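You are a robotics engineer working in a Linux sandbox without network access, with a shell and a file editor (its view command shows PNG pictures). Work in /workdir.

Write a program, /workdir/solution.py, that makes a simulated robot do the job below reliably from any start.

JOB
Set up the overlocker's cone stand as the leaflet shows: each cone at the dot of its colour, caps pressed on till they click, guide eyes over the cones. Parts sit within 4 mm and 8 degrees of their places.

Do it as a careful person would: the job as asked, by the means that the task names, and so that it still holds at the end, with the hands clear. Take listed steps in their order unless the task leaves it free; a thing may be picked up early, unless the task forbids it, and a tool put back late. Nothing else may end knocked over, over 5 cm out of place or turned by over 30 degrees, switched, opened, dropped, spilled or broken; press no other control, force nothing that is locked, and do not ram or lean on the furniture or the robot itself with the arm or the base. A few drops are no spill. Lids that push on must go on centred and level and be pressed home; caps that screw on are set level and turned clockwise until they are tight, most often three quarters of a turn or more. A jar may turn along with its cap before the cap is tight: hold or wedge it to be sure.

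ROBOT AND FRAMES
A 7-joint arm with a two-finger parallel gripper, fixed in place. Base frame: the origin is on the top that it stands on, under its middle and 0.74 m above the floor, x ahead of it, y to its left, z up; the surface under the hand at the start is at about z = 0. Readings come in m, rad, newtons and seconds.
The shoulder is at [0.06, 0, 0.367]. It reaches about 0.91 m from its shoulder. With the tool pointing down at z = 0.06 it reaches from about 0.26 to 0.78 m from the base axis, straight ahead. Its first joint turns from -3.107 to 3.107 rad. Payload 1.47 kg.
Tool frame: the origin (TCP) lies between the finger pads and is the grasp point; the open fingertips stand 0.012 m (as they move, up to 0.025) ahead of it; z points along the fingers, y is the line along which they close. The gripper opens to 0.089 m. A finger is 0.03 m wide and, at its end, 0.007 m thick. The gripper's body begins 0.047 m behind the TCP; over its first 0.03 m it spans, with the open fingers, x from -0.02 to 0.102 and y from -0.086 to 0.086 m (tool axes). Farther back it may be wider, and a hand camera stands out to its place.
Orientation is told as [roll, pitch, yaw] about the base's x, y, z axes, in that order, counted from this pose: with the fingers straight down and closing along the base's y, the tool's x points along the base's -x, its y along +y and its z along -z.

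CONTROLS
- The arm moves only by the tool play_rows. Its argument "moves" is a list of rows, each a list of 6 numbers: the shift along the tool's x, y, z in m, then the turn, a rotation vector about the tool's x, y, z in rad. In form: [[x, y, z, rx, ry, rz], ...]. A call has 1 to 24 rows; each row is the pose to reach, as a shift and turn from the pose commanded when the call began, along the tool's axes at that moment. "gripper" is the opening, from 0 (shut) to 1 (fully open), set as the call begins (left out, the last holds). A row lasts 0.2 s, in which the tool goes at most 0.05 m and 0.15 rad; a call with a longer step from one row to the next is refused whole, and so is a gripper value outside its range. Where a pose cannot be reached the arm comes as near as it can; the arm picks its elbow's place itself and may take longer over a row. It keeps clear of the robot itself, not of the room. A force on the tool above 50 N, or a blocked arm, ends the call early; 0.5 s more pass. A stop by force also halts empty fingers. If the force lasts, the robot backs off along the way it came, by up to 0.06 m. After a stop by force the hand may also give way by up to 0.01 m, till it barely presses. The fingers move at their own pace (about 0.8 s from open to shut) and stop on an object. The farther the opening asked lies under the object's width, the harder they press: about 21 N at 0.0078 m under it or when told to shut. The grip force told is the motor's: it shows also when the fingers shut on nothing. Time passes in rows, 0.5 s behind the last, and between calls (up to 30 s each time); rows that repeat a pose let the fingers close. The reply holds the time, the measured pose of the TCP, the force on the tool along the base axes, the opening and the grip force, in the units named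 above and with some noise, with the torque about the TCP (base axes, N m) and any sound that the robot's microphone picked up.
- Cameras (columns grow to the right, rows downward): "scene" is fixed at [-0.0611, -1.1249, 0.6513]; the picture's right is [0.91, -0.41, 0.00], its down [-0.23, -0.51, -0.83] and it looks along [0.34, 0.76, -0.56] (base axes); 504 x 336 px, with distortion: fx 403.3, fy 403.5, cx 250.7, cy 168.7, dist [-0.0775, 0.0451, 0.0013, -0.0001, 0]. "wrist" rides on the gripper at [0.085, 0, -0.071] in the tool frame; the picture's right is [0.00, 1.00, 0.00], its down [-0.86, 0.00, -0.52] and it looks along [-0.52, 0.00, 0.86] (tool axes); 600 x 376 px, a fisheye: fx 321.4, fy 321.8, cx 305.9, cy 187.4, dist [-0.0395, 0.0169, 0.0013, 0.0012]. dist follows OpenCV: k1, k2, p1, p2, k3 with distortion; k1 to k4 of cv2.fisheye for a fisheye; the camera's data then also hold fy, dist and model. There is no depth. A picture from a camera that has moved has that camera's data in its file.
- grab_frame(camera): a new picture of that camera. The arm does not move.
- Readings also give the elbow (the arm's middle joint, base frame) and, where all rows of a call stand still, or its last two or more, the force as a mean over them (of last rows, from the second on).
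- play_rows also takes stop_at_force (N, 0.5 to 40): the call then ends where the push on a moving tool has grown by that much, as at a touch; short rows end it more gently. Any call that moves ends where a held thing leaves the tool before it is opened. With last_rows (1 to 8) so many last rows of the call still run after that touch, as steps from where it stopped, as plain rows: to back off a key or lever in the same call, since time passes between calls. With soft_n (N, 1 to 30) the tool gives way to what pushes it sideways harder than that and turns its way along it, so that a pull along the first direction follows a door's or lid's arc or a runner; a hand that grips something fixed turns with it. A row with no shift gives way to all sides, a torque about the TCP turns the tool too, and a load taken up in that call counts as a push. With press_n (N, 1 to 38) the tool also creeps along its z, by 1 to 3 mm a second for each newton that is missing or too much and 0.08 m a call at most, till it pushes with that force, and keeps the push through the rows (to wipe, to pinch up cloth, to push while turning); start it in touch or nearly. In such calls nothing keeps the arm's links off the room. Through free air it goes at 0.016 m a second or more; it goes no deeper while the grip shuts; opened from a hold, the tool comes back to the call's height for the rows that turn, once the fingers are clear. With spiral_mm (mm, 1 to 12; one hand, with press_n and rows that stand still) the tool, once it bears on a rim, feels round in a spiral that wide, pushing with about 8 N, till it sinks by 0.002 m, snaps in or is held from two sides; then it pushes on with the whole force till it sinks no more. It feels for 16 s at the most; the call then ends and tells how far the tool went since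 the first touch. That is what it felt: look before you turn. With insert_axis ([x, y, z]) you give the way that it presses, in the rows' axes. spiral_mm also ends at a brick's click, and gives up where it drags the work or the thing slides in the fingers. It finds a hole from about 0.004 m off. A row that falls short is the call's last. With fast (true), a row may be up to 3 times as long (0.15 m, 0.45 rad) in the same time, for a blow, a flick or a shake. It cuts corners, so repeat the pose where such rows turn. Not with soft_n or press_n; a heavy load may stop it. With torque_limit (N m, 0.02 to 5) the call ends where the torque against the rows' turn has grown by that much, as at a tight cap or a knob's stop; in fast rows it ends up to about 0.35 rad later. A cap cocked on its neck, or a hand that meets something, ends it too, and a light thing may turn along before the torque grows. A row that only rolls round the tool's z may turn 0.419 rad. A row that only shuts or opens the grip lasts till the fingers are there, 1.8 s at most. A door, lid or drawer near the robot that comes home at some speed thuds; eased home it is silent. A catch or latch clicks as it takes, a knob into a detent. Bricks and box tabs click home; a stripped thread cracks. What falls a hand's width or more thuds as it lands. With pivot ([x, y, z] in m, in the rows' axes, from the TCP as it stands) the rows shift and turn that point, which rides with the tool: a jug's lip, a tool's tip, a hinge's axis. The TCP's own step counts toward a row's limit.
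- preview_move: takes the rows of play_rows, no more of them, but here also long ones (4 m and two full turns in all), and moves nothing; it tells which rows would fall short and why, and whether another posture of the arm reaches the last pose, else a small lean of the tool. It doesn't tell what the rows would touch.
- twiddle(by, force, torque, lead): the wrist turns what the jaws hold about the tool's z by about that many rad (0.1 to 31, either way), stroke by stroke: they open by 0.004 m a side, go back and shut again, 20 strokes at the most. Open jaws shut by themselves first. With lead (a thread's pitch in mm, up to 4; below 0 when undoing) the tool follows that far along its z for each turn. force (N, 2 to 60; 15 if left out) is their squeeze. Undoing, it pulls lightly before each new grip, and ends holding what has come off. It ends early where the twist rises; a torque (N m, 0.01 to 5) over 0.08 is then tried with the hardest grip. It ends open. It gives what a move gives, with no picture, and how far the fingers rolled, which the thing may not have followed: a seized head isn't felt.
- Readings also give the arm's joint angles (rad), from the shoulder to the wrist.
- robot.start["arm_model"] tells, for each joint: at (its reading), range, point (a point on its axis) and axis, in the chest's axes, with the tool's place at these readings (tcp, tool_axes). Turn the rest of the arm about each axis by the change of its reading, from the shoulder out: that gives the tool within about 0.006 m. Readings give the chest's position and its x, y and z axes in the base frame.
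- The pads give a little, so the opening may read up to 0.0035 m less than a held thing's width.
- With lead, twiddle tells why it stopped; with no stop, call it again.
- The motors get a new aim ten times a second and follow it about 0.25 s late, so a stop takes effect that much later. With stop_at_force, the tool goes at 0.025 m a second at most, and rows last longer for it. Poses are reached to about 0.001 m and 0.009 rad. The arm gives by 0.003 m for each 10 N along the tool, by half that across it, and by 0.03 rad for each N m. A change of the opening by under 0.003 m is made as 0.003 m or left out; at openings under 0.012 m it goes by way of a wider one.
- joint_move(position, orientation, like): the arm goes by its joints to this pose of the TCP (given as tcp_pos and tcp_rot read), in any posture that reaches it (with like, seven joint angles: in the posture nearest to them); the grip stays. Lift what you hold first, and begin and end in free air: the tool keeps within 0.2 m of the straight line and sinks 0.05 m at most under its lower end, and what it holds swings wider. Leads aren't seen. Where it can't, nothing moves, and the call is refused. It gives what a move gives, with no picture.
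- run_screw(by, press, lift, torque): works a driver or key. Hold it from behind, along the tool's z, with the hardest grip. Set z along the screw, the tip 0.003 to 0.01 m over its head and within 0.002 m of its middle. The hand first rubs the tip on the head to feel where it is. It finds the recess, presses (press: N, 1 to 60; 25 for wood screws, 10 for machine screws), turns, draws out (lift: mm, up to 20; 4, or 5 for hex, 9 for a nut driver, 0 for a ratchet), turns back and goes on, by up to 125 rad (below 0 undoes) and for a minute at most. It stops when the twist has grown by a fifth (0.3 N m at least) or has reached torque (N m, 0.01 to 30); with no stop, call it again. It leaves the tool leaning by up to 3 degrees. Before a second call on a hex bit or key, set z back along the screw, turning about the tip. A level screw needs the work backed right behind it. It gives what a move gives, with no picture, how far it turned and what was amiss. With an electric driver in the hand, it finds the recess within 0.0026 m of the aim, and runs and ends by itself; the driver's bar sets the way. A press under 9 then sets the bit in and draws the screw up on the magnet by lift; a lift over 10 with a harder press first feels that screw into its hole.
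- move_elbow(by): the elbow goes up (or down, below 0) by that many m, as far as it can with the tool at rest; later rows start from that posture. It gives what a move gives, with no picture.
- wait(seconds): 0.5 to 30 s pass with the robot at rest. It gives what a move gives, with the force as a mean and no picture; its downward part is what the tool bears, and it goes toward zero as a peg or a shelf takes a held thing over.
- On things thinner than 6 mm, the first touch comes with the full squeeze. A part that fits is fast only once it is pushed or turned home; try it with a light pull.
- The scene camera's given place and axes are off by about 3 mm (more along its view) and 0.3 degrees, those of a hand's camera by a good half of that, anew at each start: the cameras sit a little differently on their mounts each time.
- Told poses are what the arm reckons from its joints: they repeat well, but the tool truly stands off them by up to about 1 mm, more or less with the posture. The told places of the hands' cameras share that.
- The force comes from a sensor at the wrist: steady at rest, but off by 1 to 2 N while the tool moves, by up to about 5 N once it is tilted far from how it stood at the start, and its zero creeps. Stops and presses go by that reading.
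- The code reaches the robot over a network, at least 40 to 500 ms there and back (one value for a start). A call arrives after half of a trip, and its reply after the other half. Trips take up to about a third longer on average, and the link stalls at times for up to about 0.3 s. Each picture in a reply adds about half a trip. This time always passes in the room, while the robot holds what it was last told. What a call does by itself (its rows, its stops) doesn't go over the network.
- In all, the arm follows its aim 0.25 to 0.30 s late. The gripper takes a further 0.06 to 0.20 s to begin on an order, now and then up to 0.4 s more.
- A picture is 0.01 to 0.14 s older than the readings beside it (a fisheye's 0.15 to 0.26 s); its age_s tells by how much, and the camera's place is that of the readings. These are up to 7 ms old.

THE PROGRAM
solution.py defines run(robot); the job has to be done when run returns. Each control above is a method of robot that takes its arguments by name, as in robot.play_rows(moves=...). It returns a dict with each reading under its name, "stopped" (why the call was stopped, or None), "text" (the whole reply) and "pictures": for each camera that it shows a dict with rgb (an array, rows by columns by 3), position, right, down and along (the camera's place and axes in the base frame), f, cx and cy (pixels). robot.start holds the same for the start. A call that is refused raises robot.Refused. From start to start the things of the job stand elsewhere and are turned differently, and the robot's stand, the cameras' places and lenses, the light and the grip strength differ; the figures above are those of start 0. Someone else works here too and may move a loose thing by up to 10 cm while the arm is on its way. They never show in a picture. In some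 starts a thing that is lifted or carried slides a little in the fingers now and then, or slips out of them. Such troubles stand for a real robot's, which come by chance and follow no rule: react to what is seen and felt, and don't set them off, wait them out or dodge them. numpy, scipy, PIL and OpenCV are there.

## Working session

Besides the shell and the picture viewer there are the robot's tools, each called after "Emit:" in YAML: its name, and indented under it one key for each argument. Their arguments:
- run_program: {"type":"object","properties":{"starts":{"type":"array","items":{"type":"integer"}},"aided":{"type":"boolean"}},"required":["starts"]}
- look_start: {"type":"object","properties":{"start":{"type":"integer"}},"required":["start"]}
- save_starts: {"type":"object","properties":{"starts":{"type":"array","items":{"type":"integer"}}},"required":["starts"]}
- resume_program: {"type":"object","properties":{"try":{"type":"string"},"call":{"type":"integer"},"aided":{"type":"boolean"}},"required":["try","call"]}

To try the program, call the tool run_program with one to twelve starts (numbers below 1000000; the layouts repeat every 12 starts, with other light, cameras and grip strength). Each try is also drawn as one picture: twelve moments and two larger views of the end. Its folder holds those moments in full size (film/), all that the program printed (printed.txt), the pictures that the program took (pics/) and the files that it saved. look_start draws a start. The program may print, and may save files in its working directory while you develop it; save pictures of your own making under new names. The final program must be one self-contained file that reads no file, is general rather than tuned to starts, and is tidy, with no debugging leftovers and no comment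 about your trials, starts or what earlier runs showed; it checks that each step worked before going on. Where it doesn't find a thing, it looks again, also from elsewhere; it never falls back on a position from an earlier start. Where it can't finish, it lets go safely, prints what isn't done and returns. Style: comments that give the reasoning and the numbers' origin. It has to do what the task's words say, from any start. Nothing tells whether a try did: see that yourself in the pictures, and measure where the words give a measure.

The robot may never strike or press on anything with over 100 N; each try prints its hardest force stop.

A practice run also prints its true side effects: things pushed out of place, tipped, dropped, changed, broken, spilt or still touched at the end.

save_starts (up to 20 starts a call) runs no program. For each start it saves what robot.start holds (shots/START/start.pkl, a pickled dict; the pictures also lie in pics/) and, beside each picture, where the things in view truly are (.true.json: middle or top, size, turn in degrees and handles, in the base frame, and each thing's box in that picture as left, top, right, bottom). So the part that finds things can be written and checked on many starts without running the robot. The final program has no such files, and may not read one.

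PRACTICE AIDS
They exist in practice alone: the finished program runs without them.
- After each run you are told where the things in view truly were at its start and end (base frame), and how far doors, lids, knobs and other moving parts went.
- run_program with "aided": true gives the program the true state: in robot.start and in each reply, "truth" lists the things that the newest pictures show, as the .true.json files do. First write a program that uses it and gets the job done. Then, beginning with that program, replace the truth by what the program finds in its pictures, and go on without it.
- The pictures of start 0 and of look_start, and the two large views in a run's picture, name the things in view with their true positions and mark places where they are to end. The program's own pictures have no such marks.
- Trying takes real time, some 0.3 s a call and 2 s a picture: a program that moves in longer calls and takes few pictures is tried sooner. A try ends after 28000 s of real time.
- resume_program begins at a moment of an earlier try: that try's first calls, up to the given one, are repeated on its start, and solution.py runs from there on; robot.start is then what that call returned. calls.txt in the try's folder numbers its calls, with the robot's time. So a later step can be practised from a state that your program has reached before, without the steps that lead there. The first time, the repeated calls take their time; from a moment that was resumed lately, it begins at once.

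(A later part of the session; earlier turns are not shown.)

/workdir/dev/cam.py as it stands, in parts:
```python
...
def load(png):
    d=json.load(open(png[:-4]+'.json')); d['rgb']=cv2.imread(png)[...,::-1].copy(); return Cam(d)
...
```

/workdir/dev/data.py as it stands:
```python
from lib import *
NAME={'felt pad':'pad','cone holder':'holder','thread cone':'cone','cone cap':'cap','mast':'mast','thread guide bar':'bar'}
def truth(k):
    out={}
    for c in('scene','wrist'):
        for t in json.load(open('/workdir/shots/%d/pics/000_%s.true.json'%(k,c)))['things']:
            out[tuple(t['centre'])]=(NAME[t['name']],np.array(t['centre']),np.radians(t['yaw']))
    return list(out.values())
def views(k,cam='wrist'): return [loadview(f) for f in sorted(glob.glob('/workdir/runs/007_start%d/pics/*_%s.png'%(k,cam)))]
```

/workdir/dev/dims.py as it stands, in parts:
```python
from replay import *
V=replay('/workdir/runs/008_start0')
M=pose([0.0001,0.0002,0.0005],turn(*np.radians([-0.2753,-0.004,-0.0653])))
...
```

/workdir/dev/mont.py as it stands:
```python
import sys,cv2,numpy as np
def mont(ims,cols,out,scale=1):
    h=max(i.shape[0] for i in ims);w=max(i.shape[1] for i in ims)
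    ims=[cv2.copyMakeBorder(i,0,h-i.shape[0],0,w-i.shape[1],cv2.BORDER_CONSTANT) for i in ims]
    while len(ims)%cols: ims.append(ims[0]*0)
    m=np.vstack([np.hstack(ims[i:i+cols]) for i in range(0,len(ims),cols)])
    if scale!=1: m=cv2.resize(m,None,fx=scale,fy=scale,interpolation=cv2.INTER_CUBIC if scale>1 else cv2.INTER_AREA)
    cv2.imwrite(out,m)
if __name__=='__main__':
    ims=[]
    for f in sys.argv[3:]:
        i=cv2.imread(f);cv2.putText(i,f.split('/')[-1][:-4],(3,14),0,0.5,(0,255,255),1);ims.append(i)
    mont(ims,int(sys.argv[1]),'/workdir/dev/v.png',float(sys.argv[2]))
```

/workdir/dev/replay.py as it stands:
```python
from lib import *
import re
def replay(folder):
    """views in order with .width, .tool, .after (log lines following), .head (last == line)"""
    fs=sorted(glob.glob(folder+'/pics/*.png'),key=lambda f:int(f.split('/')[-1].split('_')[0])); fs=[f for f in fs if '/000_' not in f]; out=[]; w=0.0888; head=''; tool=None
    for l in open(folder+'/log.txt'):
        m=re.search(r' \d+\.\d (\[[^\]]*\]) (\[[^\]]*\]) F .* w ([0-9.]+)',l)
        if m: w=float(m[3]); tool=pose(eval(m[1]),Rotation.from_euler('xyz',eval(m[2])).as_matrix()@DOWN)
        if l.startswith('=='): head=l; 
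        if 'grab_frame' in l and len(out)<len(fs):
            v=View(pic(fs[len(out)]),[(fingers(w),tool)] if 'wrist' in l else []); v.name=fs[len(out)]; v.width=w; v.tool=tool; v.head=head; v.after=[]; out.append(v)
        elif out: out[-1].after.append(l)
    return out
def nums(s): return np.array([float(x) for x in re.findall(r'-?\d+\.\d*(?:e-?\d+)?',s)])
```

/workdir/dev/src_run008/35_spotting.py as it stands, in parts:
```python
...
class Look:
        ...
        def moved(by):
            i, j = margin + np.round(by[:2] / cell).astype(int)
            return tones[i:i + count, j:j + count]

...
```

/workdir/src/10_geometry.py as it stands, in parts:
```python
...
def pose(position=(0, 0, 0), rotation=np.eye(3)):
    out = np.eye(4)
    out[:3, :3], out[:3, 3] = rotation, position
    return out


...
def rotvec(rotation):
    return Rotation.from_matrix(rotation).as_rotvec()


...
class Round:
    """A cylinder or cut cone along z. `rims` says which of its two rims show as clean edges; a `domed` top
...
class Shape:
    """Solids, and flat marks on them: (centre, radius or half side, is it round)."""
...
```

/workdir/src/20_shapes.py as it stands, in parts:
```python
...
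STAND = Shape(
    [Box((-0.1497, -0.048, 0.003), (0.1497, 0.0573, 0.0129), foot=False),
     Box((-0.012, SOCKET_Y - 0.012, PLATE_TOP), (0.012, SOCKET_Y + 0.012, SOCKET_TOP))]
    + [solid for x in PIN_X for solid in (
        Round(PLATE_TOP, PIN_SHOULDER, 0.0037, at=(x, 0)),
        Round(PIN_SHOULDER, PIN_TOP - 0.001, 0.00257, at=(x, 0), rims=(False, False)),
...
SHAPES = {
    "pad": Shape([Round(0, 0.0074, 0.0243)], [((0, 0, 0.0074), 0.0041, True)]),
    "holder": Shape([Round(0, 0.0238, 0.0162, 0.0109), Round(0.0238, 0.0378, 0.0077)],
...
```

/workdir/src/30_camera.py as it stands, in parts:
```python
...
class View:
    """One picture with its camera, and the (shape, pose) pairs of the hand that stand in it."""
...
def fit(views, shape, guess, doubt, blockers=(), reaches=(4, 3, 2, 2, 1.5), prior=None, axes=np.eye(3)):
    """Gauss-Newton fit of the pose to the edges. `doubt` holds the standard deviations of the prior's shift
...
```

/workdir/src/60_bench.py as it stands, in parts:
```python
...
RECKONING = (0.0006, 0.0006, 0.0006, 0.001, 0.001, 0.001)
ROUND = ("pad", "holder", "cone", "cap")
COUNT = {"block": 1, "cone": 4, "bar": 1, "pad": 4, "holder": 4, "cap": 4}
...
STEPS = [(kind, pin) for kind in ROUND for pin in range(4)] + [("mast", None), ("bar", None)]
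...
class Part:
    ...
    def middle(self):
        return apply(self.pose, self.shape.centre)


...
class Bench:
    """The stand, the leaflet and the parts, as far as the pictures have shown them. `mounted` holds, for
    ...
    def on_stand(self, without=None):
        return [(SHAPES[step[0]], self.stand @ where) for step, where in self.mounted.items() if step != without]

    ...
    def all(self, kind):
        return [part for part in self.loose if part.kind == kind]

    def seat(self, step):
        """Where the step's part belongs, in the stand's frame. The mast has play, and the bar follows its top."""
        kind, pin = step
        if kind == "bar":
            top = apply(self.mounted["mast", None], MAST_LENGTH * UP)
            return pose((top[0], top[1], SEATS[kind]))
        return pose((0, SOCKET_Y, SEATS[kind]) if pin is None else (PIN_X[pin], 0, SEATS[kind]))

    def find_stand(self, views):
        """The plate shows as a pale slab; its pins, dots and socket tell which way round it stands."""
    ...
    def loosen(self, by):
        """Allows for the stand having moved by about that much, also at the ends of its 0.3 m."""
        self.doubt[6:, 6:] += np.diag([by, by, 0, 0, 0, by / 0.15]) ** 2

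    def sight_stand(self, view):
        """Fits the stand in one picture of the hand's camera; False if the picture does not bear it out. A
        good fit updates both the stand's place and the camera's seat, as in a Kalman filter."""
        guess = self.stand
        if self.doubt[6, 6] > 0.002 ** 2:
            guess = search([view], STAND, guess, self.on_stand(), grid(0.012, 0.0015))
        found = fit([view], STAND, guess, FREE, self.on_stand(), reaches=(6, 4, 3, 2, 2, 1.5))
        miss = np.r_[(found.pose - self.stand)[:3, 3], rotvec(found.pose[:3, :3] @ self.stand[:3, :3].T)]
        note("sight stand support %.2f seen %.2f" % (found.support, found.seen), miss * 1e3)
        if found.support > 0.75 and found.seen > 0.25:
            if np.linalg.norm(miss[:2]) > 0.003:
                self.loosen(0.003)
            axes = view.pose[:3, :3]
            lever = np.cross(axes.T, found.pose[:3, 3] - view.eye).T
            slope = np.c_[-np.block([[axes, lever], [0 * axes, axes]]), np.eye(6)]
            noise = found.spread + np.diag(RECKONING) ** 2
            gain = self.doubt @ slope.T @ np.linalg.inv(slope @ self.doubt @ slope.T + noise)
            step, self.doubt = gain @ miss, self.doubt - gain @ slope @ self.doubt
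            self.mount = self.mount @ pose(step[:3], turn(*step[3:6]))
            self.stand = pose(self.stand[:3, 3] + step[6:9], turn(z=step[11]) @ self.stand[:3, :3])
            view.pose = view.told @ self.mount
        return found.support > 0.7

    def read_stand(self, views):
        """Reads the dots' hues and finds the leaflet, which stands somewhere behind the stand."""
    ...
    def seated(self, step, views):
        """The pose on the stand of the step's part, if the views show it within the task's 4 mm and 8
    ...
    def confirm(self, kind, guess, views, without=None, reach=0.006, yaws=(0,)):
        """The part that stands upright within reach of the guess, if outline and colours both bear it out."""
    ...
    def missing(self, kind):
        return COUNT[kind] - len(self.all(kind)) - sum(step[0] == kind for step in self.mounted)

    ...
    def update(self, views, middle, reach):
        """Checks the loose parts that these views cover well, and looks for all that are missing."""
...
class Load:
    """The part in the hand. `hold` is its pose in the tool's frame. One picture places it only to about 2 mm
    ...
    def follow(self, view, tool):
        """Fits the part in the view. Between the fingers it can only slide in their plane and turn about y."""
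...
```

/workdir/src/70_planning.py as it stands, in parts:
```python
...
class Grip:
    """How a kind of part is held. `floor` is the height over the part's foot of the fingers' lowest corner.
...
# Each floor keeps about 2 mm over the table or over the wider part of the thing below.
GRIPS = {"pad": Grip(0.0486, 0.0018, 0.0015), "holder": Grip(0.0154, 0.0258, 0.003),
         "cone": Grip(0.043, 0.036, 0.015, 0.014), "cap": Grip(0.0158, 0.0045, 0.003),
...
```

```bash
            note("missing", {kind: bench.missing(kind) for kind in COUNT if bench.missing(kind)})
            if not any(bench.missing(kind) for kind in COUNT):
                break
            if round_:
                views = list(self.tour(self.along_stand((-0.45, -0.23, 0, 0.23, 0.45)), [side]))
            else:
                views = list(self.tour(gaps[-3:], (-0.8, 0.8)))
            bench.update(views, bench.stand[:3, 3], 0.7)

    # ------------------------------------------------------------ taking a part

    def candidates(self, step):
        """The loose parts that suit the step, the nearest first. A cone's hue is within 10 degrees of its dot's."""
        (kind, pin), bench = step, self.bench
        parts = [part for part in bench.all(kind) if kind != "cone" or abs(wrap(part.hue - bench.hues[pin])) < 0.5]
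        seat = bench.stand @ bench.seat(step)
        return sorted(parts, key=lambda part: np.linalg.norm(part.middle - seat[:3, 3]))

    def fetch(self, step):
        arm, bench, kind = self.arm, self.bench, step[0]
        grip, seat = GRIPS[kind], bench.stand @ bench.seat(step)
        if abs(arm.joints[2]) > 0.5:
            self.unwind()
        for part in self.candidates(step):
            others = bench.things(part)
            usable = (stack for stack in grasps(arm.chain, part, others, self.tried) if any(
                True for _ in placings(arm.chain, kind, inverse(stack[0]) @ part.pose, seat, ENTRIES[kind], others)))
            stack = self.travel(usable, grip.open)
            if stack is not None:
                break
        else:
            raise Setback(f"no {kind} is to be seen where the hand can take it")
        note("== fetch", kind, part.pose[:3, 3], polar(stack[0]))

        # Someone may have moved things meanwhile: the part is checked, and at a first try its neighbours too.
        view, planned = self.look(), part.pose
        near = [other for other in bench.loose if other is not part and other.kind in LOOKS and not self.tried
                and np.linalg.norm(other.middle - part.middle) < 0.15 and bench.covers(view, other.kind, other.pose, other, 11)]
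        self.tried.append(stack[0])
        if not all([bench.recheck(one, [view]) for one in [part] + near]):
            raise Setback("a part is not where it was")
        goal = part.pose @ inverse(planned) @ stack[0]
        if not (arm.go(backed(goal, 0.05), rest=0) and arm.feel(goal, 4)) or gap(arm.tool, goal)[0] > 0.003:
            self.withdraw(0.1)
            raise Setback("the hand did not get down to the part")

        arm.grip(grip.shut)
        # Felt gives by 7 mm; the other parts read within 3.5 mm of their width.
        if not arm.holds(grip) or not grip.shut < arm.width < grip.width + 0.0035 or (
                kind != "pad" and arm.width < grip.width - 0.0035):
            arm.grip(grip.open)
            self.withdraw(0.1)
            bench.lose(part)
            raise Setback("the fingers did not shut on the part")
        bench.loose.remove(part)
        self.load = Load(part, arm.tool, arm.width)
        self.look()
        lifted = arm.go(shifted(arm.aim, BLOCK_TOP * UP), 0.005) if kind == "mast" else True
        if not (lifted and self.withdraw() and arm.holds(grip)):
            raise Setback("the part did not come up with the hand")

    # ------------------------------------------------------------ setting a part down

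    def hover(self, seat, entry):
        """Brings the part over its place and looks; if it has slid meanwhile, the hand moves to suit. Gives
        the picture and the part's pose at which it is to be let go."""
        arm, load = self.arm, self.load
        for _ in range(3):
            hold = load.hold
            stack = self.travel(placings(arm.chain, load.part.kind, hold, seat, entry, self.bench.things()))
            if stack is None or not arm.holds(load.grip):
                raise Setback("the part could not be brought to its place")
            note("== place", load.part.kind, seat[:3, 3], polar(stack[0]), "foot", (stack[0] @ hold)[2, 3])
            view = self.look()
            if np.all(np.array(gap(hold, load.hold)) < (0.005, 0.08)):
                return view, stack[0] @ hold
        raise Setback("the part keeps sliding in the fingers")

    def lower(self, target, entry):
        """Lowers the part to the target. Where it catches, on a tip, a pin's shoulder or a socket's rim, the
        hand feels round for the hole. If it does not get there, it is lifted off again."""
        arm, load, kind = self.arm, self.load, self.load.part.kind
        low = target @ inverse(load.hold)
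        over = shifted(low, (entry + 0.005 - target[2, 3]) * UP)
        # A cap stops 3 mm short until it is pressed; a pad only has to be past the pin's shoulder.
        short = {"cap": 0.007, "pad": max(PIN_SHOULDER - 0.012 - target[2, 3], 0.004) if entry else 0.004}.get(kind, 0.004)
        arm.go(over, 0.02)
        for force in (5, 5, 12, None):
            if not arm.holds(load.grip):
                raise Setback("the part slipped out")
            height = arm.aim[2, 3] - low[2, 3]
            end = shifted(arm.aim, -(height + (0 if kind == "pad" else 0.003)) * UP)
            # Slowly over the first 25 mm, where the catches are.
            slow = min(0.025 - (over[2, 3] - arm.aim[2, 3]), height)
            if (slow < 0.002 or arm.feel(shifted(arm.aim, -slow * UP), step=0.002)) and arm.aim[2, 3] > end[2, 3] + 0.001:
                arm.feel(end)
            note("foot", (arm.tool @ load.hold - target)[:3, 3] * 1e3)
            if arm.tool[2, 3] - low[2, 3] > short and force:
                arm.press_down(force, 3, spiral_mm=4)
                note("spiral", (arm.tool @ load.hold - target)[:3, 3] * 1e3)
            if arm.tool[2, 3] - low[2, 3] <= short:
                return True
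        arm.go(shifted(arm.aim, (over[2, 3] + HOVER - arm.aim[2, 3]) * UP), 0.01)
        return False

    def release(self, entry):
        """Opens a little, and rises till the fingers are over the pin and the part."""
        arm, load = self.arm, self.load
        foot = (arm.tool @ load.hold)[:3, 3]
        self.load = None
        self.bench.gaps.append(foot)
        arm.grip(load.grip.loose)
        arm.go(shifted(arm.aim, max(entry + HOVER - foot[2], 0.06) * UP), 0.02, rest=2)

    def place(self, step):
        bench, entry = self.bench, ENTRIES[step[0]]
        for _ in range(3):
            planned = bench.stand
            view, target = self.hover(planned @ bench.seat(step), entry)
            if not bench.sight_stand(view):
                raise Setback("the stand is not where it was")
            # The camera shares the arm's error in this posture, so the stand as seen from here is what counts.
            here = fit([view], STAND, bench.stand, RECKONING, bench.on_stand(), reaches=(3, 2, 1.5)).pose
            mouth = (*bench.seat(step)[:2, 3], entry)
            off = apply(here, mouth) - apply(planned, mouth)
            note("pin off", off * 1e3)
            reached = self.lower(shifted(target, off * [1, 1, 0]), entry)
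            bench.loosen(0.0002)
            if reached:
                break
        else:
            raise Setback("the part does not go into its place")
        self.release(entry)
        if not self.accept(step, [self.look()]):
            raise Setback("the part is not to be seen in its place")

    def accept(self, step, views):
        where = self.bench.seated(step, views)
        if where is not None:
            self.bench.mounted[step], self.bench.gaps = where, []
        return where is not None

    def press(self, step):
        """Presses a cap home with the shut fingertips, straight down, harder and harder till it clicks."""
        arm, bench = self.arm, self.bench
        top = apply(bench.stand @ bench.seat(step), CAP_HEIGHT * UP) + fingertip(0) * UP
        stacks = [[pose(top + rise * UP, hand_turn(side)) for rise in (0, 0.03)] for side in np.radians(range(0, 360, 30))]
        stack = self.travel(ranked(arm.chain, stacks, np.zeros(len(stacks)), hull(0), bench.things(step), 0.002), 0.0)
        if stack is None:
            raise Setback("the hand does not get over the cap")
        note("== press", step)
        arm.go(shifted(stack[0], 0.009 * UP))
        arm.feel(shifted(stack[0], -0.001 * UP), step=0.002)
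        note("cap top", (arm.tool - stack[0])[:3, 3] * 1e3)
        # Push fits take 5 to about 35 N; 38 N is the most that the robot presses with.
        for force in (14, 26, 38):
            if arm.clicks:
                break
            arm.press_down(force, 7)
            note("pressed", force, (arm.tool - stack[0])[:3, 3] * 1e3, arm.clicks)
        arm.go(stack[-1], 0.02)
        if not arm.clicks:
            raise Setback("the cap did not click")

    # ------------------------------------------------------------ when things go wrong

    def put_back(self):
        """Empties the hand: a part that is still in it goes back to where it was taken from."""
        arm, bench, load = self.arm, self.bench, self.load
        if load and arm.holds(load.grip):
            part = load.part
            entry = BLOCK_TOP if part.kind == "mast" else 0.0
            self.lower(self.hover(part.pose, entry)[1], entry)
            self.release(entry)
            bench.loose.append(part)
        elif load:
            self.load = None
            bench.gaps.append(arm.tool[:3, 3])
            arm.grip(load.grip.loose)
            arm.go(shifted(arm.aim, max(0.05, PIN_TOP + 0.05 - arm.aim[2, 3]) * UP), 0.02)

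    def recover(self, step):
        """Takes stock with an empty hand: where the stand is, whether the part is on it, where the others are."""
        bench = self.bench
        self.put_back()
        self.unwind()
        views = self.view_stand()
        if step not in bench.mounted:
            self.accept(step, views)
        bench.update(views, bench.stand[:3, 3], 0.55)
        self.hunt()

    def persist(self, what, action, recovery=None):
        for attempt in range(TRIES):
            try:
                if attempt and recovery:
                    recovery()
                return action()
            except self.setbacks as why:
                print(f"{what}: {why}")
                note("!! setback", what, why)
        raise Setback(f"{what} failed {TRIES} times")

    def carry_out(self, step):
        if step not in self.bench.mounted:
            self.arm.clicks = 0
            self.fetch(step)
            self.place(step)
        if step[0] == "cap" and not self.arm.clicks:
            self.press(step)

    def assemble(self):
        self.persist("survey", self.survey)
        for step in STEPS:
            self.tried = []
            self.persist(name_of(step), lambda: self.carry_out(step), lambda: self.recover(step))
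            self.done.append(step)
        # Pads and holders are out of sight by now; the cones' height shows that they are there.
        views = self.view_stand()
        self.done = [step for step in STEPS if step[0] in ("pad", "holder") or self.bench.seated(step, views) is not None]


def run(robot):
    robot = Spy(robot)
    job = Job(robot)
    try:
        job.assemble()
    except job.setbacks as why:
        print(f"Giving up: {why}")
        with contextlib.suppress(*job.setbacks):
            job.put_back()
            job.unwind()
    left = [name_of(step) for step in STEPS if step not in job.done]
    print("Not done: " + ", ".join(left) if left else "The cone stand is set up.")
E
sed -i 's/^import heapq$/import contextlib\nimport heapq/' src/10_geometry.py
cat > dev/tail_log.py <<'E'


# ---- dev logging
import json, time
_f=open('log.txt','w'); _t=open('truth.jsonl','w')
def note(*a): _f.write(' '.join(str(x) for x in a)+'\n'); _f.flush()
np.set_printoptions(precision=4,suppress=True,linewidth=220)
_STD=('t','tcp_pos','tcp_rot','contact_force','width','grip_force','joint angles','stopped','text','pictures','truth','moment','elbow','chest position','chest axes','arm_model',"joints allow a turn about the tool's z of",'taken','mean force')
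class Spy:
    def __init__(s,r): s._r=r; s.start=r.start; s.Refused=r.Refused; s.n=0
    def __getattr__(s,k):
        def f(**kw):
            try: o=getattr(s._r,k)(**kw)
            except Exception as e: note('  !',k,'refused',e); raise
            s.n+=1
            if k=='grab_frame' and o.get('truth'): _t.write(json.dumps({'n':s.n,'truth':o['truth']})+'\n'); _t.flush()
            opt={a:(round(b,3) if isinstance(b,float) else b) for a,b in kw.items() if a not in('moves','position','orientation','like','insert_axis')}
            ex={a:b for a,b in o.items() if a not in _STD}
            if 'tcp_pos' in o: note(' ',s.n,k,len(kw.get('moves',[])),opt or '',o['t'],o['tcp_pos'],o['tcp_rot'],'F',o.get('mean force',o['contact_force']),'w',o['width'],o['grip_force'],'q',np.round(o['joint angles'],2),(o['stopped'] or '')[:110],ex or '')
            else: note(' ',s.n,k,opt or '',ex or '')
            return o
        return f
_run=run
def run(robot):
    try: _run(robot)
    except Exception:
        import traceback; note(traceback.format_exc()); print('CRASH',traceback.format_exc()[-300:])
E
cat > dev/build.sh <<'E'
#!/bin/sh
cd /workdir && cat src/*.py dev/tail_log.py > solution.py && python3 -m py_compile solution.py && rm -rf __pycache__ && wc solution.py
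E
chmod +x dev/build.sh; dev/build.sh; python3 -m pyflakes solution.py 2>&1 | head
```

```text
 1511  9868 79321 solution.py
python3.13: No module named pyflakes
```

```bash
cd /workdir/dev && cat > t_det.py <<'E'
from data import *
import sys
for k in map(int,sys.argv[1:]):
    V=views(k); S=views(k,'scene')[0]; t=time.time(); b=Bench(); T=truth(k)
    ok=b.find_stand([S,V[0]]); sg=[b.sight_stand(v) for v in V]
    for v in V: v.pose=v.told@b.mount
    b.read_stand(V[2:]); b.update(V[2:],b.stand[:3,3],0.55)
    pickle.dump((b.stand,b.leaflet,b.hues,[(p.kind,p.pose,p.hue) for p in b.loose]),open('bench%d.pkl'%k,'wb'))
    errs={}
    for p in b.loose:
        c=[np.linalg.norm(x[1][:2]-p.middle[:2]) for x in T if x[0]==p.kind]
        if c: errs.setdefault(p.kind,[]).append(round(min(c)*1e3,1))
    print(k,round(time.time()-t),ok,sum(sg),len(sg),{q:b.missing(q) for q in COUNT if b.missing(q)},{a:float(max(e)) for a,e in errs.items()},np.degrees(b.hues).round(),np.degrees([p.hue for p in b.all('cone')]).round(),flush=True)
E
(python3 t_det.py 0 1 2 3 4 5 > o1.txt 2>&1 & python3 t_det.py 6 7 8 9 10 11 > o2.txt 2>&1; wait); cat o1.txt o2.txt
```

```text
0 11 True 6 6 {} {'cone': 1.8, 'bar': 2.7, 'pad': 3.1, 'holder': 2.7, 'cap': 196.8, 'mast': 2.4} [ 114. -142.    4.  -78.] [-133.  122.  -78.    0.]
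1 12 True 6 6 {} {'cone': 3.2, 'bar': 2.1, 'pad': 1.9, 'holder': 3.8, 'cap': 250.7, 'mast': 1.6} [ 111. -137.    4.  -79.] [-132.  119.    1.  -78.]
2 11 True 6 6 {} {'cone': 3.9, 'bar': 2.1, 'pad': 2.2, 'holder': 1.8, 'cap': 89.8, 'mast': 2.0} [ 114. -139.    3.  -79.] [ -78. -133.   -1.  120.]
3 11 True 6 6 {} {'cone': 2.4, 'bar': 2.5, 'pad': 3.6, 'holder': 5.5, 'cap': 198.4, 'mast': 2.3} [ 109. -137.    2.  -77.] [-133.  119.   -1.  -76.]
4 12 True 6 6 {} {'cone': 2.4, 'bar': 1.6, 'pad': 3.1, 'holder': 2.5, 'cap': 104.6, 'mast': 2.9} [ 115. -139.    6.  -78.] [ -78.  120. -134.    1.]
5 11 True 6 6 {} {'cone': 1.3, 'bar': 1.7, 'pad': 1.6, 'holder': 1.9, 'cap': 284.4, 'mast': 1.3} [ 114. -137.    3.  -78.] [ 118.  -79.    2. -129.]
6 11 True 6 6 {} {'cone': 2.4, 'bar': 1.2, 'pad': 1.9, 'holder': 2.0, 'cap': 204.5, 'mast': 1.6} [ 112. -138.    2.  -78.] [-131.  119.  -78.   -0.]
7 10 True 6 6 {'holder': 1} {'cone': 5.7, 'bar': 3.0, 'pad': 5.2, 'holder': 4.1, 'cap': 154.9, 'mast': 4.7} [ 107. -144.    2.  -76.] [-131.  -78.    1.  118.]
8 11 True 6 6 {'bar': 1, 'holder': 2} {'cone': 4.3, 'pad': 4.2, 'holder': 4.2, 'cap': 240.9, 'mast': 5.0} [ 108. -139.    2.  -76.] [   1. -132.  120.  -77.]
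9 11 True 6 6 {} {'cone': 2.0, 'bar': 2.8, 'pad': 2.1, 'holder': 2.2, 'cap': 275.3, 'mast': 2.0} [ 112. -137.    3.  -77.] [ -77.    1. -132.  120.]
10 10 True 6 6 {} {'cone': 1.2, 'bar': 1.4, 'pad': 1.8, 'holder': 1.2, 'cap': 270.3, 'mast': 0.9} [ 113. -137.    5.  -78.] [ -78. -132.    1.  118.]
11 12 True 6 6 {} {'cone': 2.8, 'bar': 2.5, 'pad': 2.9, 'holder': 3.6, 'cap': 80.0, 'mast': 1.3} [ 112. -140.    5.  -78.] [-132.  120.    0.  -78.]
```

```bash
cd /workdir/dev && cat > t_seat.py <<'E'
from replay import *
import lib
OUT=[]
lib.note=lambda *a: OUT.append(' '.join(str(x) for x in a))
V=replay('/workdir/runs/008_start0')
st=pickle.load(open('/workdir/shots/0/start.pkl','rb'))
b=Bench(); b.find_stand([View(st['pictures']['scene']),View(st['pictures']['wrist'])])
for v in V[:6]: v.pose=v.told@b.mount; b.sight_stand(v)
groups=[]
for v in V[6:]:
    if not groups or groups[-1][0].head!=v.head: groups.append([])
    groups[-1].append(v)
for step,f,p in zip(STEPS,groups[::2],groups[1::2]):
    OUT.clear()
    for v in f+p: v.pose=v.told@b.mount
    kind=step[0]
    hv=p[0]; 
    if kind in ROUND:
        part=Part(kind,pose([*nums(f[0].head)[:2],0])); part.pose=b.confirm(kind,part.pose,[f[0]]).pose
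        ld=Load(part,f[1].tool,hv.width)
        if kind!='pad': ld.follow(f[1],f[1].tool)
        for v in p[:-1]: ld.follow(v,v.tool)
        hv.hand.append((ld.shape,hv.tool@ld.hold))
    b.sight_stand(hv); b.loosen(0.0002)
    here=fit([hv],STAND,b.stand,RECKONING,b.on_stand(),reaches=(3,2,1.5)).pose
    OUT.append('here %s'%((here-b.stand)[:3,3]*1e3))
    w=b.seated(step,[p[-1]])
    if step[1] is not None and step[1]<3: b.seated((kind,step[1]+1),[p[-1]])
    b.mounted[step]=w if w is not None else b.seat(step)
    print(step,w is not None); print('   '+'\n   '.join(o[:120] for o in OUT[1:]))
print(b.mount[:3,3]*1e3,b.stand[:3,3])
E
python3 t_seat.py
```

```text
('pad', 0) True
   in hand first: support 0.83 seen 0.75 [-0.7607  0.8456  1.158 ] [ 0.0082 -0.0194 -0.0006]
   in hand: support 0.77 seen 0.76 px 2.1 [-0.2493  0.0011 -0.0956] [ 0.008  -0.0692 -0.0003]
   in hand: support 0.65 seen 0.77 px 18.9 [-2.3351  0.1023 -8.2242] [-0.01   -0.0089 -0.0032]
   sight stand support 0.94 seen 0.41 [-0.2015  1.9869 -0.0694  1.7788 -0.6038 -2.2133]
   here [0.0577 0.7515 0.0285]
   seated ('pad', 0) support 0.84 seen 0.81 [0.7842 0.8387 2.0086] 0.01660472257450017
   seated ('pad', 1) support 0.24 seen 0.44 [ 1.8762  1.1468 -0.4907] 0.008624610020875334
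('pad', 1) True
   in hand first: support 0.75 seen 0.75 [-1.3492  0.6347  2.5808] [ 0.0038 -0.0379  0.0011]
   in hand: support 0.81 seen 0.83 px 6.5 [-0.6023 -0.1724 -1.4289] [ 0.0033 -0.2982 -0.0098]
   in hand: support 0.64 seen 0.89 px 2.4 [ 2.601   0.3249 -3.6613] [0.02   0.0458 0.0218]
   sight stand support 0.97 seen 0.51 [ 0.9625  1.503   0.2905  2.0718 -2.9846 -0.8093]
   here [0.5213 0.8136 0.2116]
   seated ('pad', 1) support 0.93 seen 0.86 [ 1.2202 -0.6156  2.5746] 0.053053705719986854
   seated ('pad', 2) support 0.00 seen 0.75 [0. 0. 0.] 1.374735955736642e-20
('pad', 2) True
   in hand first: support 0.73 seen 0.81 [ 0.5442  0.986  -0.0937] [-0.0045 -0.0847 -0.0028]
   in hand: support 0.96 seen 0.84 px 5.4 [-3.5107 -0.3404  0.1907] [-0.0018 -0.2894  0.0099]
   in hand: support 0.63 seen 0.85 px 4.9 [ 1.8304  0.0876 -4.2725] [0.0042 0.1279 0.0155]
   sight stand support 0.95 seen 0.55 [ 0.9555  0.5134 -0.0916  0.8569 -1.288   0.8102]
   here [ 0.4953  0.3447 -0.0968]
   seated ('pad', 2) support 0.94 seen 0.84 [ 1.0736 -0.0011  2.3352] 0.041950221989153214
   seated ('pad', 3) support 0.02 seen 0.76 [-2.3333  0.1308  0.7467] 0.00012859661857987734
('pad', 3) True
   in hand first: support 0.88 seen 0.78 [-0.5658  0.5305  0.8894] [ 0.0101 -0.0157 -0.0043]
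   in hand: support 0.88 seen 0.80 px 3.0 [ 1.5196  0.2338 -1.8124] [-0.0034  0.0773  0.0005]
   in hand: support 0.80 seen 0.79 px 30.4 [ -4.3853   0.1876 -11.339 ] [ 0.0428  0.0436 -0.0244]
   sight stand support 0.91 seen 0.78 [ 0.0999  1.0962  0.6149  2.4869 -1.9281 -2.5804]
   here [0.1216 0.6107 0.4763]
   seated ('pad', 3) support 0.84 seen 0.59 [ 1.0161 -0.692   2.3638] 0.01057858987610102
('holder', 0) True
   in hand first: support 0.92 seen 1.00 [ 0.6825  0.5514 -1.5709] [-0.0012  0.0015  0.0007]
   in hand: support 0.96 seen 0.63 px 1.0 [0.072  0.3047 0.1646] [ 0.0037  0.0082 -0.0021]
   in hand: support 0.80 seen 0.60 px 1.0 [ 0.3553  0.1461 -0.268 ] [ 0.0076  0.0213 -0.0044]
   sight stand support 0.95 seen 0.27 [-0.9832  0.4821 -0.0338  1.3649  0.9239 -1.7582]
   here [-0.5308  0.2709  0.1912]
   seated ('holder', 0) support 0.80 seen 0.60 [-0.1619  1.5327 -0.4476] 0.02838349945225338
   seated ('holder', 1) support 0.00 seen 0.00 [0. 0. 0.] 0.0
('holder', 1) True
   in hand first: support 0.92 seen 0.93 [ 0.1142  0.5323 -0.2425] [ 0.0003  0.0028 -0.    ]
   in hand: support 0.90 seen 0.46 px 0.3 [ 0.2118 -0.0139 -0.0232] [ 0.0006  0.0025 -0.    ]
   in hand: support 0.66 seen 0.46 px 1.3 [ 0.6671 -0.0642 -1.215 ] [-0.0025  0.0186  0.0001]
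   sight stand support 0.83 seen 0.70 [-0.1658  0.0829 -0.2745 -0.0841  0.5681  0.8598]
   here [-0.1016  0.0628 -0.228 ]
   seated ('holder', 1) support 0.62 seen 0.71 [-0.787  -0.7576  0.7612] 0.03319477859024213
   seated ('holder', 2) support 0.13 seen 0.58 [ 0.0598 -0.2732 -0.0162] 0.002222007662919117
('holder', 2) True
   in hand first: support 0.91 seen 0.91 [-0.271   1.026  -0.0073] [-0.0004  0.0039  0.    ]
   in hand: support 0.93 seen 0.45 px 2.5 [ 0.2716 -1.0594 -0.0582] [ 0.0011 -0.0011 -0.    ]
   in hand: support 0.66 seen 0.45 px 1.5 [-0.272  -0.0055 -0.2163] [ 0.0095  0.0168 -0.0002]
   sight stand support 0.86 seen 0.54 [ 0.6758  0.1732  0.1092  0.9423 -1.5434 -1.0031]
   here [0.4287 0.107  0.1027]
   seated ('holder', 2) support 0.68 seen 0.73 [-0.4386 -0.6606  0.3204] 0.03691633215950254
   seated ('holder', 3) support 0.09 seen 0.57 [ 0.0372  1.2874 -0.0562] 0.0077755587258753174
('holder', 3) True
   in hand first: support 0.93 seen 1.00 [ 0.8667  0.4514 -2.057 ] [ 0.0012  0.0117 -0.001 ]
   in hand: support 0.95 seen 0.68 px 1.2 [-0.1119 -0.4234  0.2556] [-0.002   0.0008  0.0016]
   in hand: support 0.88 seen 0.66 px 1.9 [-1.5032 -0.2403  0.9773] [-0.0075 -0.0606  0.0052]
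   in hand: support 0.72 seen 0.63 px 3.8 [ 1.8614  0.0404 -3.4619] [-0.0058  0.158   0.0063]
   sight stand support 0.90 seen 0.72 [ 0.0614  0.6265  0.5865  1.9422 -0.4217 -1.0428]
   here [0.0464 0.3329 0.5627]
   seated ('holder', 3) support 0.82 seen 0.52 [-0.6277 -0.0855 -0.9215] 0.029149230408022534
('cone', 0) True
   in hand first: support 0.90 seen 1.00 [ 0.4785  0.1905 -0.9156] [-0.0004 -0.0014  0.    ]
   in hand: support 0.78 seen 0.68 px 0.7 [-0.4156  0.1218  0.749 ] [ 0.001   0.0013 -0.    ]
   in hand: support 0.78 seen 0.65 px 1.6 [-0.2838  0.0196 -1.3181] [ 0.0012 -0.0215  0.    ]
   sight stand support 0.92 seen 0.33 [-0.5714 -0.1782 -0.5818 -1.0674  1.4086  1.2849]
   here [-0.3711 -0.1247 -0.4769]
   seated ('cone', 0) support 0.88 seen 0.90 [ 0.0266 -1.0709  0.2369] 0.002144815248679163
   seated ('cone', 1) support 0.34 seen 0.88 [ 0.9679  0.798  -0.3902] 0.019187936573976577
('cone', 1) True
   in hand first: support 0.90 seen 1.00 [-0.1841 -0.4348 -0.1414] [ 0.0009 -0.0041  0.0003]
   in hand: support 0.93 seen 0.74 px 2.3 [ 1.0559  0.687  -0.4089] [0.0034 0.0028 0.0013]
   in hand: support 0.86 seen 0.72 px 0.9 [-0.0932  0.2463 -0.5567] [-0.0045 -0.0032 -0.0016]
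   sight stand support 0.92 seen 0.41 [ 0.4197 -0.7318  0.7237  1.9092 -3.139  -0.2498]
   here [ 0.2564 -0.5336  0.3597]
   seated ('cone', 1) support 0.88 seen 0.91 [ 0.3207 -0.4376 -0.1942] 0.0026798129876431753
   seated ('cone', 2) support 0.37 seen 0.92 [ 0.2193 -0.7549 -0.8272] 0.03882173008079271
('cone', 2) True
   in hand first: support 0.90 seen 1.00 [ 0.5646  0.3574 -0.667 ] [ 0.0012 -0.0019  0.    ]
   in hand: support 0.83 seen 0.66 px 2.8 [ 2.6551  0.2649 -2.2089] [ 0.0074 -0.014   0.0001]
   in hand: support 0.80 seen 0.66 px 1.4 [-1.4865  0.306   0.7272] [-0.0008 -0.0096 -0.    ]
   sight stand support 0.94 seen 0.39 [ 0.6111  0.0782  0.0369  0.1093 -1.6111 -0.313 ]
   here [0.3935 0.0629 0.0332]
   seated ('cone', 2) support 0.87 seen 0.90 [ 0.9986 -0.5935 -0.6956] 0.0028300486778156213
   seated ('cone', 3) support 0.33 seen 0.90 [1.1351 0.8872 0.4678] 0.04272617256522849
('cone', 3) True
   in hand first: support 0.91 seen 1.00 [ 0.4724 -0.0932 -1.2229] [-0.0007 -0.0047 -0.    ]
   in hand: support 0.88 seen 0.68 px 2.4 [ 0.6572  0.7381 -0.3461] [ 0.0029 -0.0019  0.    ]
   in hand: support 0.76 seen 0.69 px 0.7 [ 0.771  -0.0684 -0.3238] [ 0.0019  0.0098 -0.    ]
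   sight stand support 0.89 seen 0.30 [  0.6724  -0.6365   0.5796  -3.4776 -11.3617  -0.35  ]
   here [ 0.3598 -0.2733  0.793 ]
   seated ('cone', 3) support 0.91 seen 0.85 [ 0.0682  0.4029 -0.1589] 0.002647203802163161
('cap', 0) True
   in hand first: support 0.85 seen 0.73 [-0.1552  0.0983  0.1195] [ 0.0056  0.0023 -0.    ]
   in hand: support 0.85 seen 0.24 px 2.0 [-1.1088  0.7147  1.143 ] [ 0.0045 -0.0182  0.0001]
   in hand: support 0.88 seen 0.25 px 1.1 [-0.6962 -0.0296 -0.3273] [ 0.0003 -0.0472 -0.    ]
   in hand: support 0.91 seen 0.25 px 8.6 [  4.7839  -0.0497 -13.0888] [-0.0051 -0.4014 -0.0009]
   sight stand support 0.91 seen 0.19 [-0.5735  0.1164 -0.0776  0.7215  0.7546 -1.9733]
   here [-0.4917  0.1121 -0.0288]
   seated ('cap', 0) support 0.75 seen 1.00 [-0.3264  0.6639 -0.2419] 0.015775963149215675
   seated ('cap', 1) support 0.32 seen 1.00 [-0.2813  0.1592 -0.8398] 0.005003191380590522
('cap', 1) True
   in hand first: support 0.91 seen 0.80 [-0.6156 -0.4593 -0.2525] [ 0.0052 -0.02   -0.0039]
   in hand: support 0.99 seen 0.47 px 2.4 [ 0.4047  0.9595 -0.4591] [-0.0058  0.0265  0.0045]
   in hand: support 0.99 seen 0.46 px 0.3 [ 0.0064  0.1812 -0.0264] [-0.0067  0.0004  0.0052]
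   in hand: support 1.00 seen 0.45 px 5.6 [-0.8015  0.0079 -2.2343] [-0.0003  0.0217  0.0002]
   sight stand support 0.95 seen 0.12 [-0.7244  0.8153  0.4273 -0.0086  1.7249  0.0189]
   here [-0.6309  0.7888  0.4343]
   seated ('cap', 1) support 0.88 seen 1.00 [-1.2261  1.5074  0.136 ] 0.005504656182827516
   seated ('cap', 2) support 0.30 seen 0.74 [0.6713 0.2993 1.2876] 0.030089621903473363
('cap', 2) True
   in hand first: support 0.92 seen 0.77 [-0.797   0.0207  0.1043] [-0.0031 -0.0103  0.0017]
   in hand: support 0.90 seen 0.41 px 1.6 [-0.4494  0.6205  0.3822] [-0.0014 -0.005   0.0007]
   in hand: support 1.00 seen 0.44 px 1.4 [-0.0216  0.5153 -0.0179] [ 0.0017  0.0084 -0.0009]
   in hand: support 0.94 seen 0.38 px 6.2 [-1.9293  0.5338 -1.4529] [ 0.0009 -0.0348 -0.0005]
   sight stand support 0.91 seen 0.32 [-0.4628  1.0172  0.3798  1.8297  0.2349 -3.4515]
   here [-0.2813  0.539   0.4339]
   seated ('cap', 2) support 0.76 seen 1.00 [ 0.896  -1.1592  1.5386] 0.04381986433055873
   seated ('cap', 3) support 0.33 seen 0.60 [0.1386 0.3968 3.2993] 0.005401006963201912
('cap', 3) True
   in hand first: support 0.84 seen 0.82 [-0.1693 -0.1236 -1.0409] [ 0.0039 -0.0125 -0.0029]
   in hand: support 0.99 seen 0.46 px 1.9 [-0.5106  0.717   0.5601] [-0.0029  0.0082  0.0022]
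   in hand: support 0.99 seen 0.48 px 1.7 [-0.2096  0.6452 -0.0772] [-0.0047  0.001   0.0035]
   in hand: support 0.99 seen 0.43 px 5.2 [-1.2192  0.5928 -1.3459] [-0.0031  0.0199  0.0024]
   sight stand support 0.95 seen 0.29 [-0.0644  0.9491  0.6081  1.3547  1.8904 -1.1349]
   here [-0.0272  0.6154  0.5034]
   seated ('cap', 3) support 0.84 seen 1.00 [-0.007   1.2527 -0.0261] 0.0027584266102682444
('mast', None) True
   here [0.0236 0.0101 0.2313]
   seated ('mast', None) support 0.75 seen 0.85 [-0.0802 -1.026   2.6839] 0.008859076393042958
('bar', None) True
   here [-0.3123  0.4852 -0.1963]
   seated ('bar', None) support 0.92 seen 0.58 [0.2273 0.2408 0.6643] 0.001263478754024812
[ 0.1085 -0.1215  1.0335] [ 0.2983 -0.3495  0.    ]
```

```bash
cd /workdir && cat > dev/sub.py <<'E'
def sub(f,a,b):
    f='/workdir/src/'+f if '/' not in f else f
    s=open(f).read(); assert s.count(a)==1,(f,a,s.count(a)); open(f,'w').write(s.replace(a,b))
E
cd dev && python3 - <<'E'
from sub import sub
sub('60_bench.py','''            if np.linalg.norm(miss[:2]) > 0.003:
                self.loosen(0.003)
''','')
sub('60_bench.py','''            gain = self.doubt''','''            # Four standard deviations off, it is the stand that has moved.
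            if np.any(miss[:2] ** 2 > 16 * np.diag(slope @ self.doubt @ slope.T + noise)[:2]):
                self.loosen(0.005)
            gain = self.doubt''')
sub('20_shapes.py','Shape([Round(0, 0.0074, 0.0243)], [((0, 0, 0.0074), 0.0041, True)])','Shape([Round(0, 0.0072, 0.0248)], [((0, 0, 0.0078), 0.0041, True)])')
sub('70_planning.py','Grip(0.0486,','Grip(0.0494,')
E
(python3 t_det.py 0 1 2 3 4 5 > o1.txt 2>&1 & python3 t_det.py 6 7 8 9 10 11 > o2.txt 2>&1; wait); cut -c1-130 o1.txt o2.txt; python3 t_seat.py | grep -A7 "^('pad" | grep -E "seated|first"
```

```text
0 11 True 6 6 {} {'cone': 1.7, 'bar': 2.2, 'pad': 1.9, 'holder': 2.0, 'cap': 196.1, 'mast': 1.7} [ 114. -142.    4.  -78.] [ -78. 
1 11 True 6 6 {} {'cone': 1.5, 'bar': 1.9, 'pad': 1.9, 'holder': 1.3, 'cap': 250.6, 'mast': 1.4} [ 112. -138.    4.  -78.] [-132. 
2 11 True 6 6 {} {'cone': 2.7, 'bar': 0.2, 'pad': 1.3, 'holder': 1.6, 'cap': 91.1, 'mast': 0.3} [ 114. -139.    2.  -78.] [-133.  
3 11 True 6 6 {} {'cone': 2.4, 'bar': 2.5, 'pad': 3.0, 'holder': 5.7, 'cap': 198.4, 'mast': 2.3} [ 109. -137.    2.  -77.] [-133. 
4 12 True 5 6 {} {'cone': 1.2, 'bar': 2.5, 'pad': 2.3, 'holder': 2.4, 'cap': 103.9, 'mast': 2.4} [ 115. -144.    8.  -78.] [-134. 
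5 11 True 6 6 {} {'cone': 1.3, 'bar': 1.7, 'pad': 1.9, 'holder': 2.0, 'cap': 284.4, 'mast': 1.3} [ 114. -137.    3.  -78.] [ 118. 
6 11 True 6 6 {} {'cone': 2.9, 'bar': 1.5, 'pad': 2.0, 'holder': 2.3, 'cap': 205.0, 'mast': 1.9} [ 112. -138.    3.  -78.] [-131. 
7 9 True 6 6 {} {'cone': 4.3, 'bar': 0.8, 'pad': 2.7, 'holder': 1.8, 'cap': 152.1, 'mast': 1.7} [ 110. -139.    4.  -77.] [-130.  
8 11 True 6 6 {'holder': 1} {'cone': 3.0, 'bar': 4.0, 'pad': 4.0, 'holder': 4.4, 'cap': 241.9, 'mast': 2.4} [ 111. -138.    2.  -7
9 11 True 6 6 {} {'cone': 2.0, 'bar': 2.8, 'pad': 1.6, 'holder': 2.2, 'cap': 275.3, 'mast': 2.0} [ 112. -137.    3.  -77.] [ -77. 
10 10 True 6 6 {} {'cone': 0.8, 'bar': 0.8, 'pad': 1.1, 'holder': 1.1, 'cap': 269.5, 'mast': 1.0} [ 113. -138.    5.  -77.] [ -78.
11 12 True 6 6 {'holder': 1} {'cone': 5.8, 'bar': 3.3, 'pad': 2.3, 'holder': 3.6, 'cap': 81.5, 'mast': 1.1} [ 112. -140.    4.  -7
   in hand first: support 0.62 seen 0.75 [-0.7059  0.6081  0.5973] [0.0063 0.0024 0.0068]
   seated ('pad', 0) support 1.00 seen 0.55 [0.1797 0.505  0.1695] 0.07750071781030543
   seated ('pad', 1) support 0.20 seen 0.42 [ 1.4881  0.6179 -0.5733] 0.003871496358550274
   in hand first: support 0.70 seen 0.75 [ 3.5301  0.3525 -3.4037] [-0.0031  0.0844 -0.0027]
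   seated ('pad', 1) support 1.00 seen 0.60 [ 0.5079  0.0219 -0.207 ] 0.060499120179760134
   seated ('pad', 2) support 0.00 seen 0.75 [ 0.059  -0.0186 -0.0177] 1.4473337407925337e-06
   in hand first: support 0.73 seen 0.78 [-0.2162  0.8198  0.2268] [-0.0011 -0.0701 -0.0006]
   seated ('pad', 2) support 0.97 seen 0.61 [ 0.4896  0.4447 -0.3901] 0.04214570683483118
   seated ('pad', 3) support 0.02 seen 0.76 [-2.0948  0.0393  0.6793] 0.0003650878125281473
   in hand first: support 0.76 seen 0.82 [ 1.756   0.8582 -2.0832] [ 0.0131  0.0092 -0.0064]
   seated ('pad', 3) support 0.86 seen 0.42 [-0.094   0.7975 -0.2849] 0.019507188217129472
```

```bash
cd /workdir/dev && cat > t_miss.py <<'E'
from data import *
import lib
for k in map(int,sys.argv[2:]):
    OUT=[]
    lib.note=lambda *a: OUT.append(' '.join(str(x) for x in a))
    V=views(k); S=views(k,'scene')[0]; b=Bench(); T=truth(k)
    b.find_stand([S,V[0]]); sg=[b.sight_stand(v) for v in V]
    for v in V: v.pose=v.told@b.mount
    b.read_stand(V[2:]); b.update(V[2:],b.stand[:3,3],0.55)
    print(k,b.mount[:3,3]*1e3,rotvec(b.mount[:3,:3])*1e3,[t[1][:2] for t in T if t[0]==sys.argv[1]])
    print('\n'.join([o for o in OUT if 'sight' in o]+[o for o in OUT if 'confirm '+sys.argv[1] in o][:6]))
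E
python3 t_miss.py holder 8 11 3
```

```text
8 [ 0.7641 -3.0288 10.0948] [-1.1483 -0.3432 -0.7971] [array([ 0.344, -0.079]), array([ 0.627, -0.353]), array([0.229, 0.021]), array([ 0.552, -0.42 ])]
sight stand support 0.90 seen 0.66 [  6.5725  -8.0523   4.5929   6.4638 -12.8095  -6.6661]
sight stand support 0.91 seen 0.56 [ 5.7023  2.2566  5.8106  8.4448 -8.9634  2.8602]
sight stand support 0.95 seen 0.32 [ 6.7329 -3.4065  8.3261  0.9591 -6.7743 -1.7555]
sight stand support 0.93 seen 0.91 [-1.8575 -1.1411  5.6332 -3.0394 -2.8411  6.9297]
sight stand support 0.94 seen 0.80 [ -0.5423  -0.4825   4.6965  -3.8693 -13.1032   2.4609]
sight stand support 0.91 seen 0.97 [-0.6465  0.3318  4.6309  3.2935 -4.6301  0.0722]
   confirm holder [0.232  0.0219] moved 3.0 2 support 0.54 like 0.81
   confirm holder [ 0.5563 -0.4188] moved 2.7 3 support 0.59 like 0.84
   confirm holder [ 0.6295 -0.3525] moved 7.2 2 support 0.64 like 0.72
   confirm holder [ 0.3466 -0.0777] moved 7.2 2 support 0.59 like 0.75
   confirm holder [0.6408 0.0037] moved 16.8 2 support 0.13 like 0.03
   confirm holder [0.4609 0.1481] moved 23.6 2 support 0.12 like 0.01
11 [ 0.9973  1.2061 -0.6245] [  0.489    6.6844 -11.5087] [array([ 0.21 , -0.123]), array([ 0.121, -0.57 ]), array([ 0.134, -0.169]), array([ 0.161, -0.64 ])]
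sight stand support 0.90 seen 0.75 [-2.2416 -9.4054 -1.1048  2.2084 -3.1679 -5.1681]
sight stand support 0.94 seen 1.00 [ 5.1458  3.2705 -0.5969  1.5949 -5.2841  1.1336]
sight stand support 0.97 seen 0.25 [ 3.2848 -1.3575  2.7196  1.143  -3.7291 -4.4403]
sight stand support 0.93 seen 0.96 [ 3.3223  1.0353  0.4304  0.6159 -2.7162 -8.7328]
sight stand support 0.97 seen 0.97 [-0.9254  1.1154 -1.2004  2.629  -5.1143 -0.61  ]
sight stand support 0.97 seen 0.94 [-1.6432  0.9006 -1.7333  0.2912 -5.3706 -0.6656]
   confirm holder [ 0.2123 -0.1257] moved 4.9 2 support 0.67 like 0.73
   confirm holder [ 0.122  -0.5721] moved 5.6 3 support 0.58 like 0.79
   confirm holder [ 0.163  -0.6415] moved 1.2 3 support 0.55 like 0.80
   confirm holder [ 0.133  -0.1707] moved 5.6 1 support 0.88 like 0.68
   confirm holder [ 0.1998 -0.3423] moved 9.8 3 support 0.26 like 0.07
   confirm holder [ 0.1587 -0.3017] moved 13.8 3 support 0.23 like 0.00
3 [ 0.1727 -0.5124 -4.9195] [-1.4661 11.0319 -1.2769] [array([ 0.071, -0.204]), array([ 0.142, -0.591]), array([ 0.159, -0.057]), array([ 0.067, -0.519])]
sight stand support 0.92 seen 1.00 [-0.3796  5.8075 -1.6638 -7.6854 -5.0602 -0.1725]
sight stand support 0.92 seen 1.00 [ 1.199   2.5355 -2.3977 -2.2498 -4.9003  1.8198]
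sight stand support 0.98 seen 0.22 [ 1.8904 -1.452  -1.4637 -7.1222 -0.3421 -0.8985]
sight stand support 0.90 seen 0.93 [ 1.7474  0.4318 -1.6117 -0.4067 -3.52   -1.3221]
sight stand support 0.92 seen 0.88 [-0.1708  1.6602 -2.3435  1.386  -4.2042 -3.384 ]
sight stand support 0.92 seen 0.97 [-1.6538  1.3315 -2.9664  0.9544 -4.7363 -3.4223]
   confirm holder [ 0.0668 -0.205 ] moved 1.2 1 support 0.73 like 0.88
   confirm holder [ 0.0617 -0.5212] moved 1.1 2 support 0.58 like 0.92
   confirm holder [ 0.1377 -0.5935] moved 2.7 3 support 0.60 like 0.92
   confirm holder [ 0.0617 -0.5212] moved 14.2 2 support 0.59 like 0.92
   confirm holder [ 0.1559 -0.06  ] moved 6.5 2 support 0.58 like 0.58
   confirm holder [ 0.2997 -0.0106] moved 24.3 1 support 0.12 like 0.00
```

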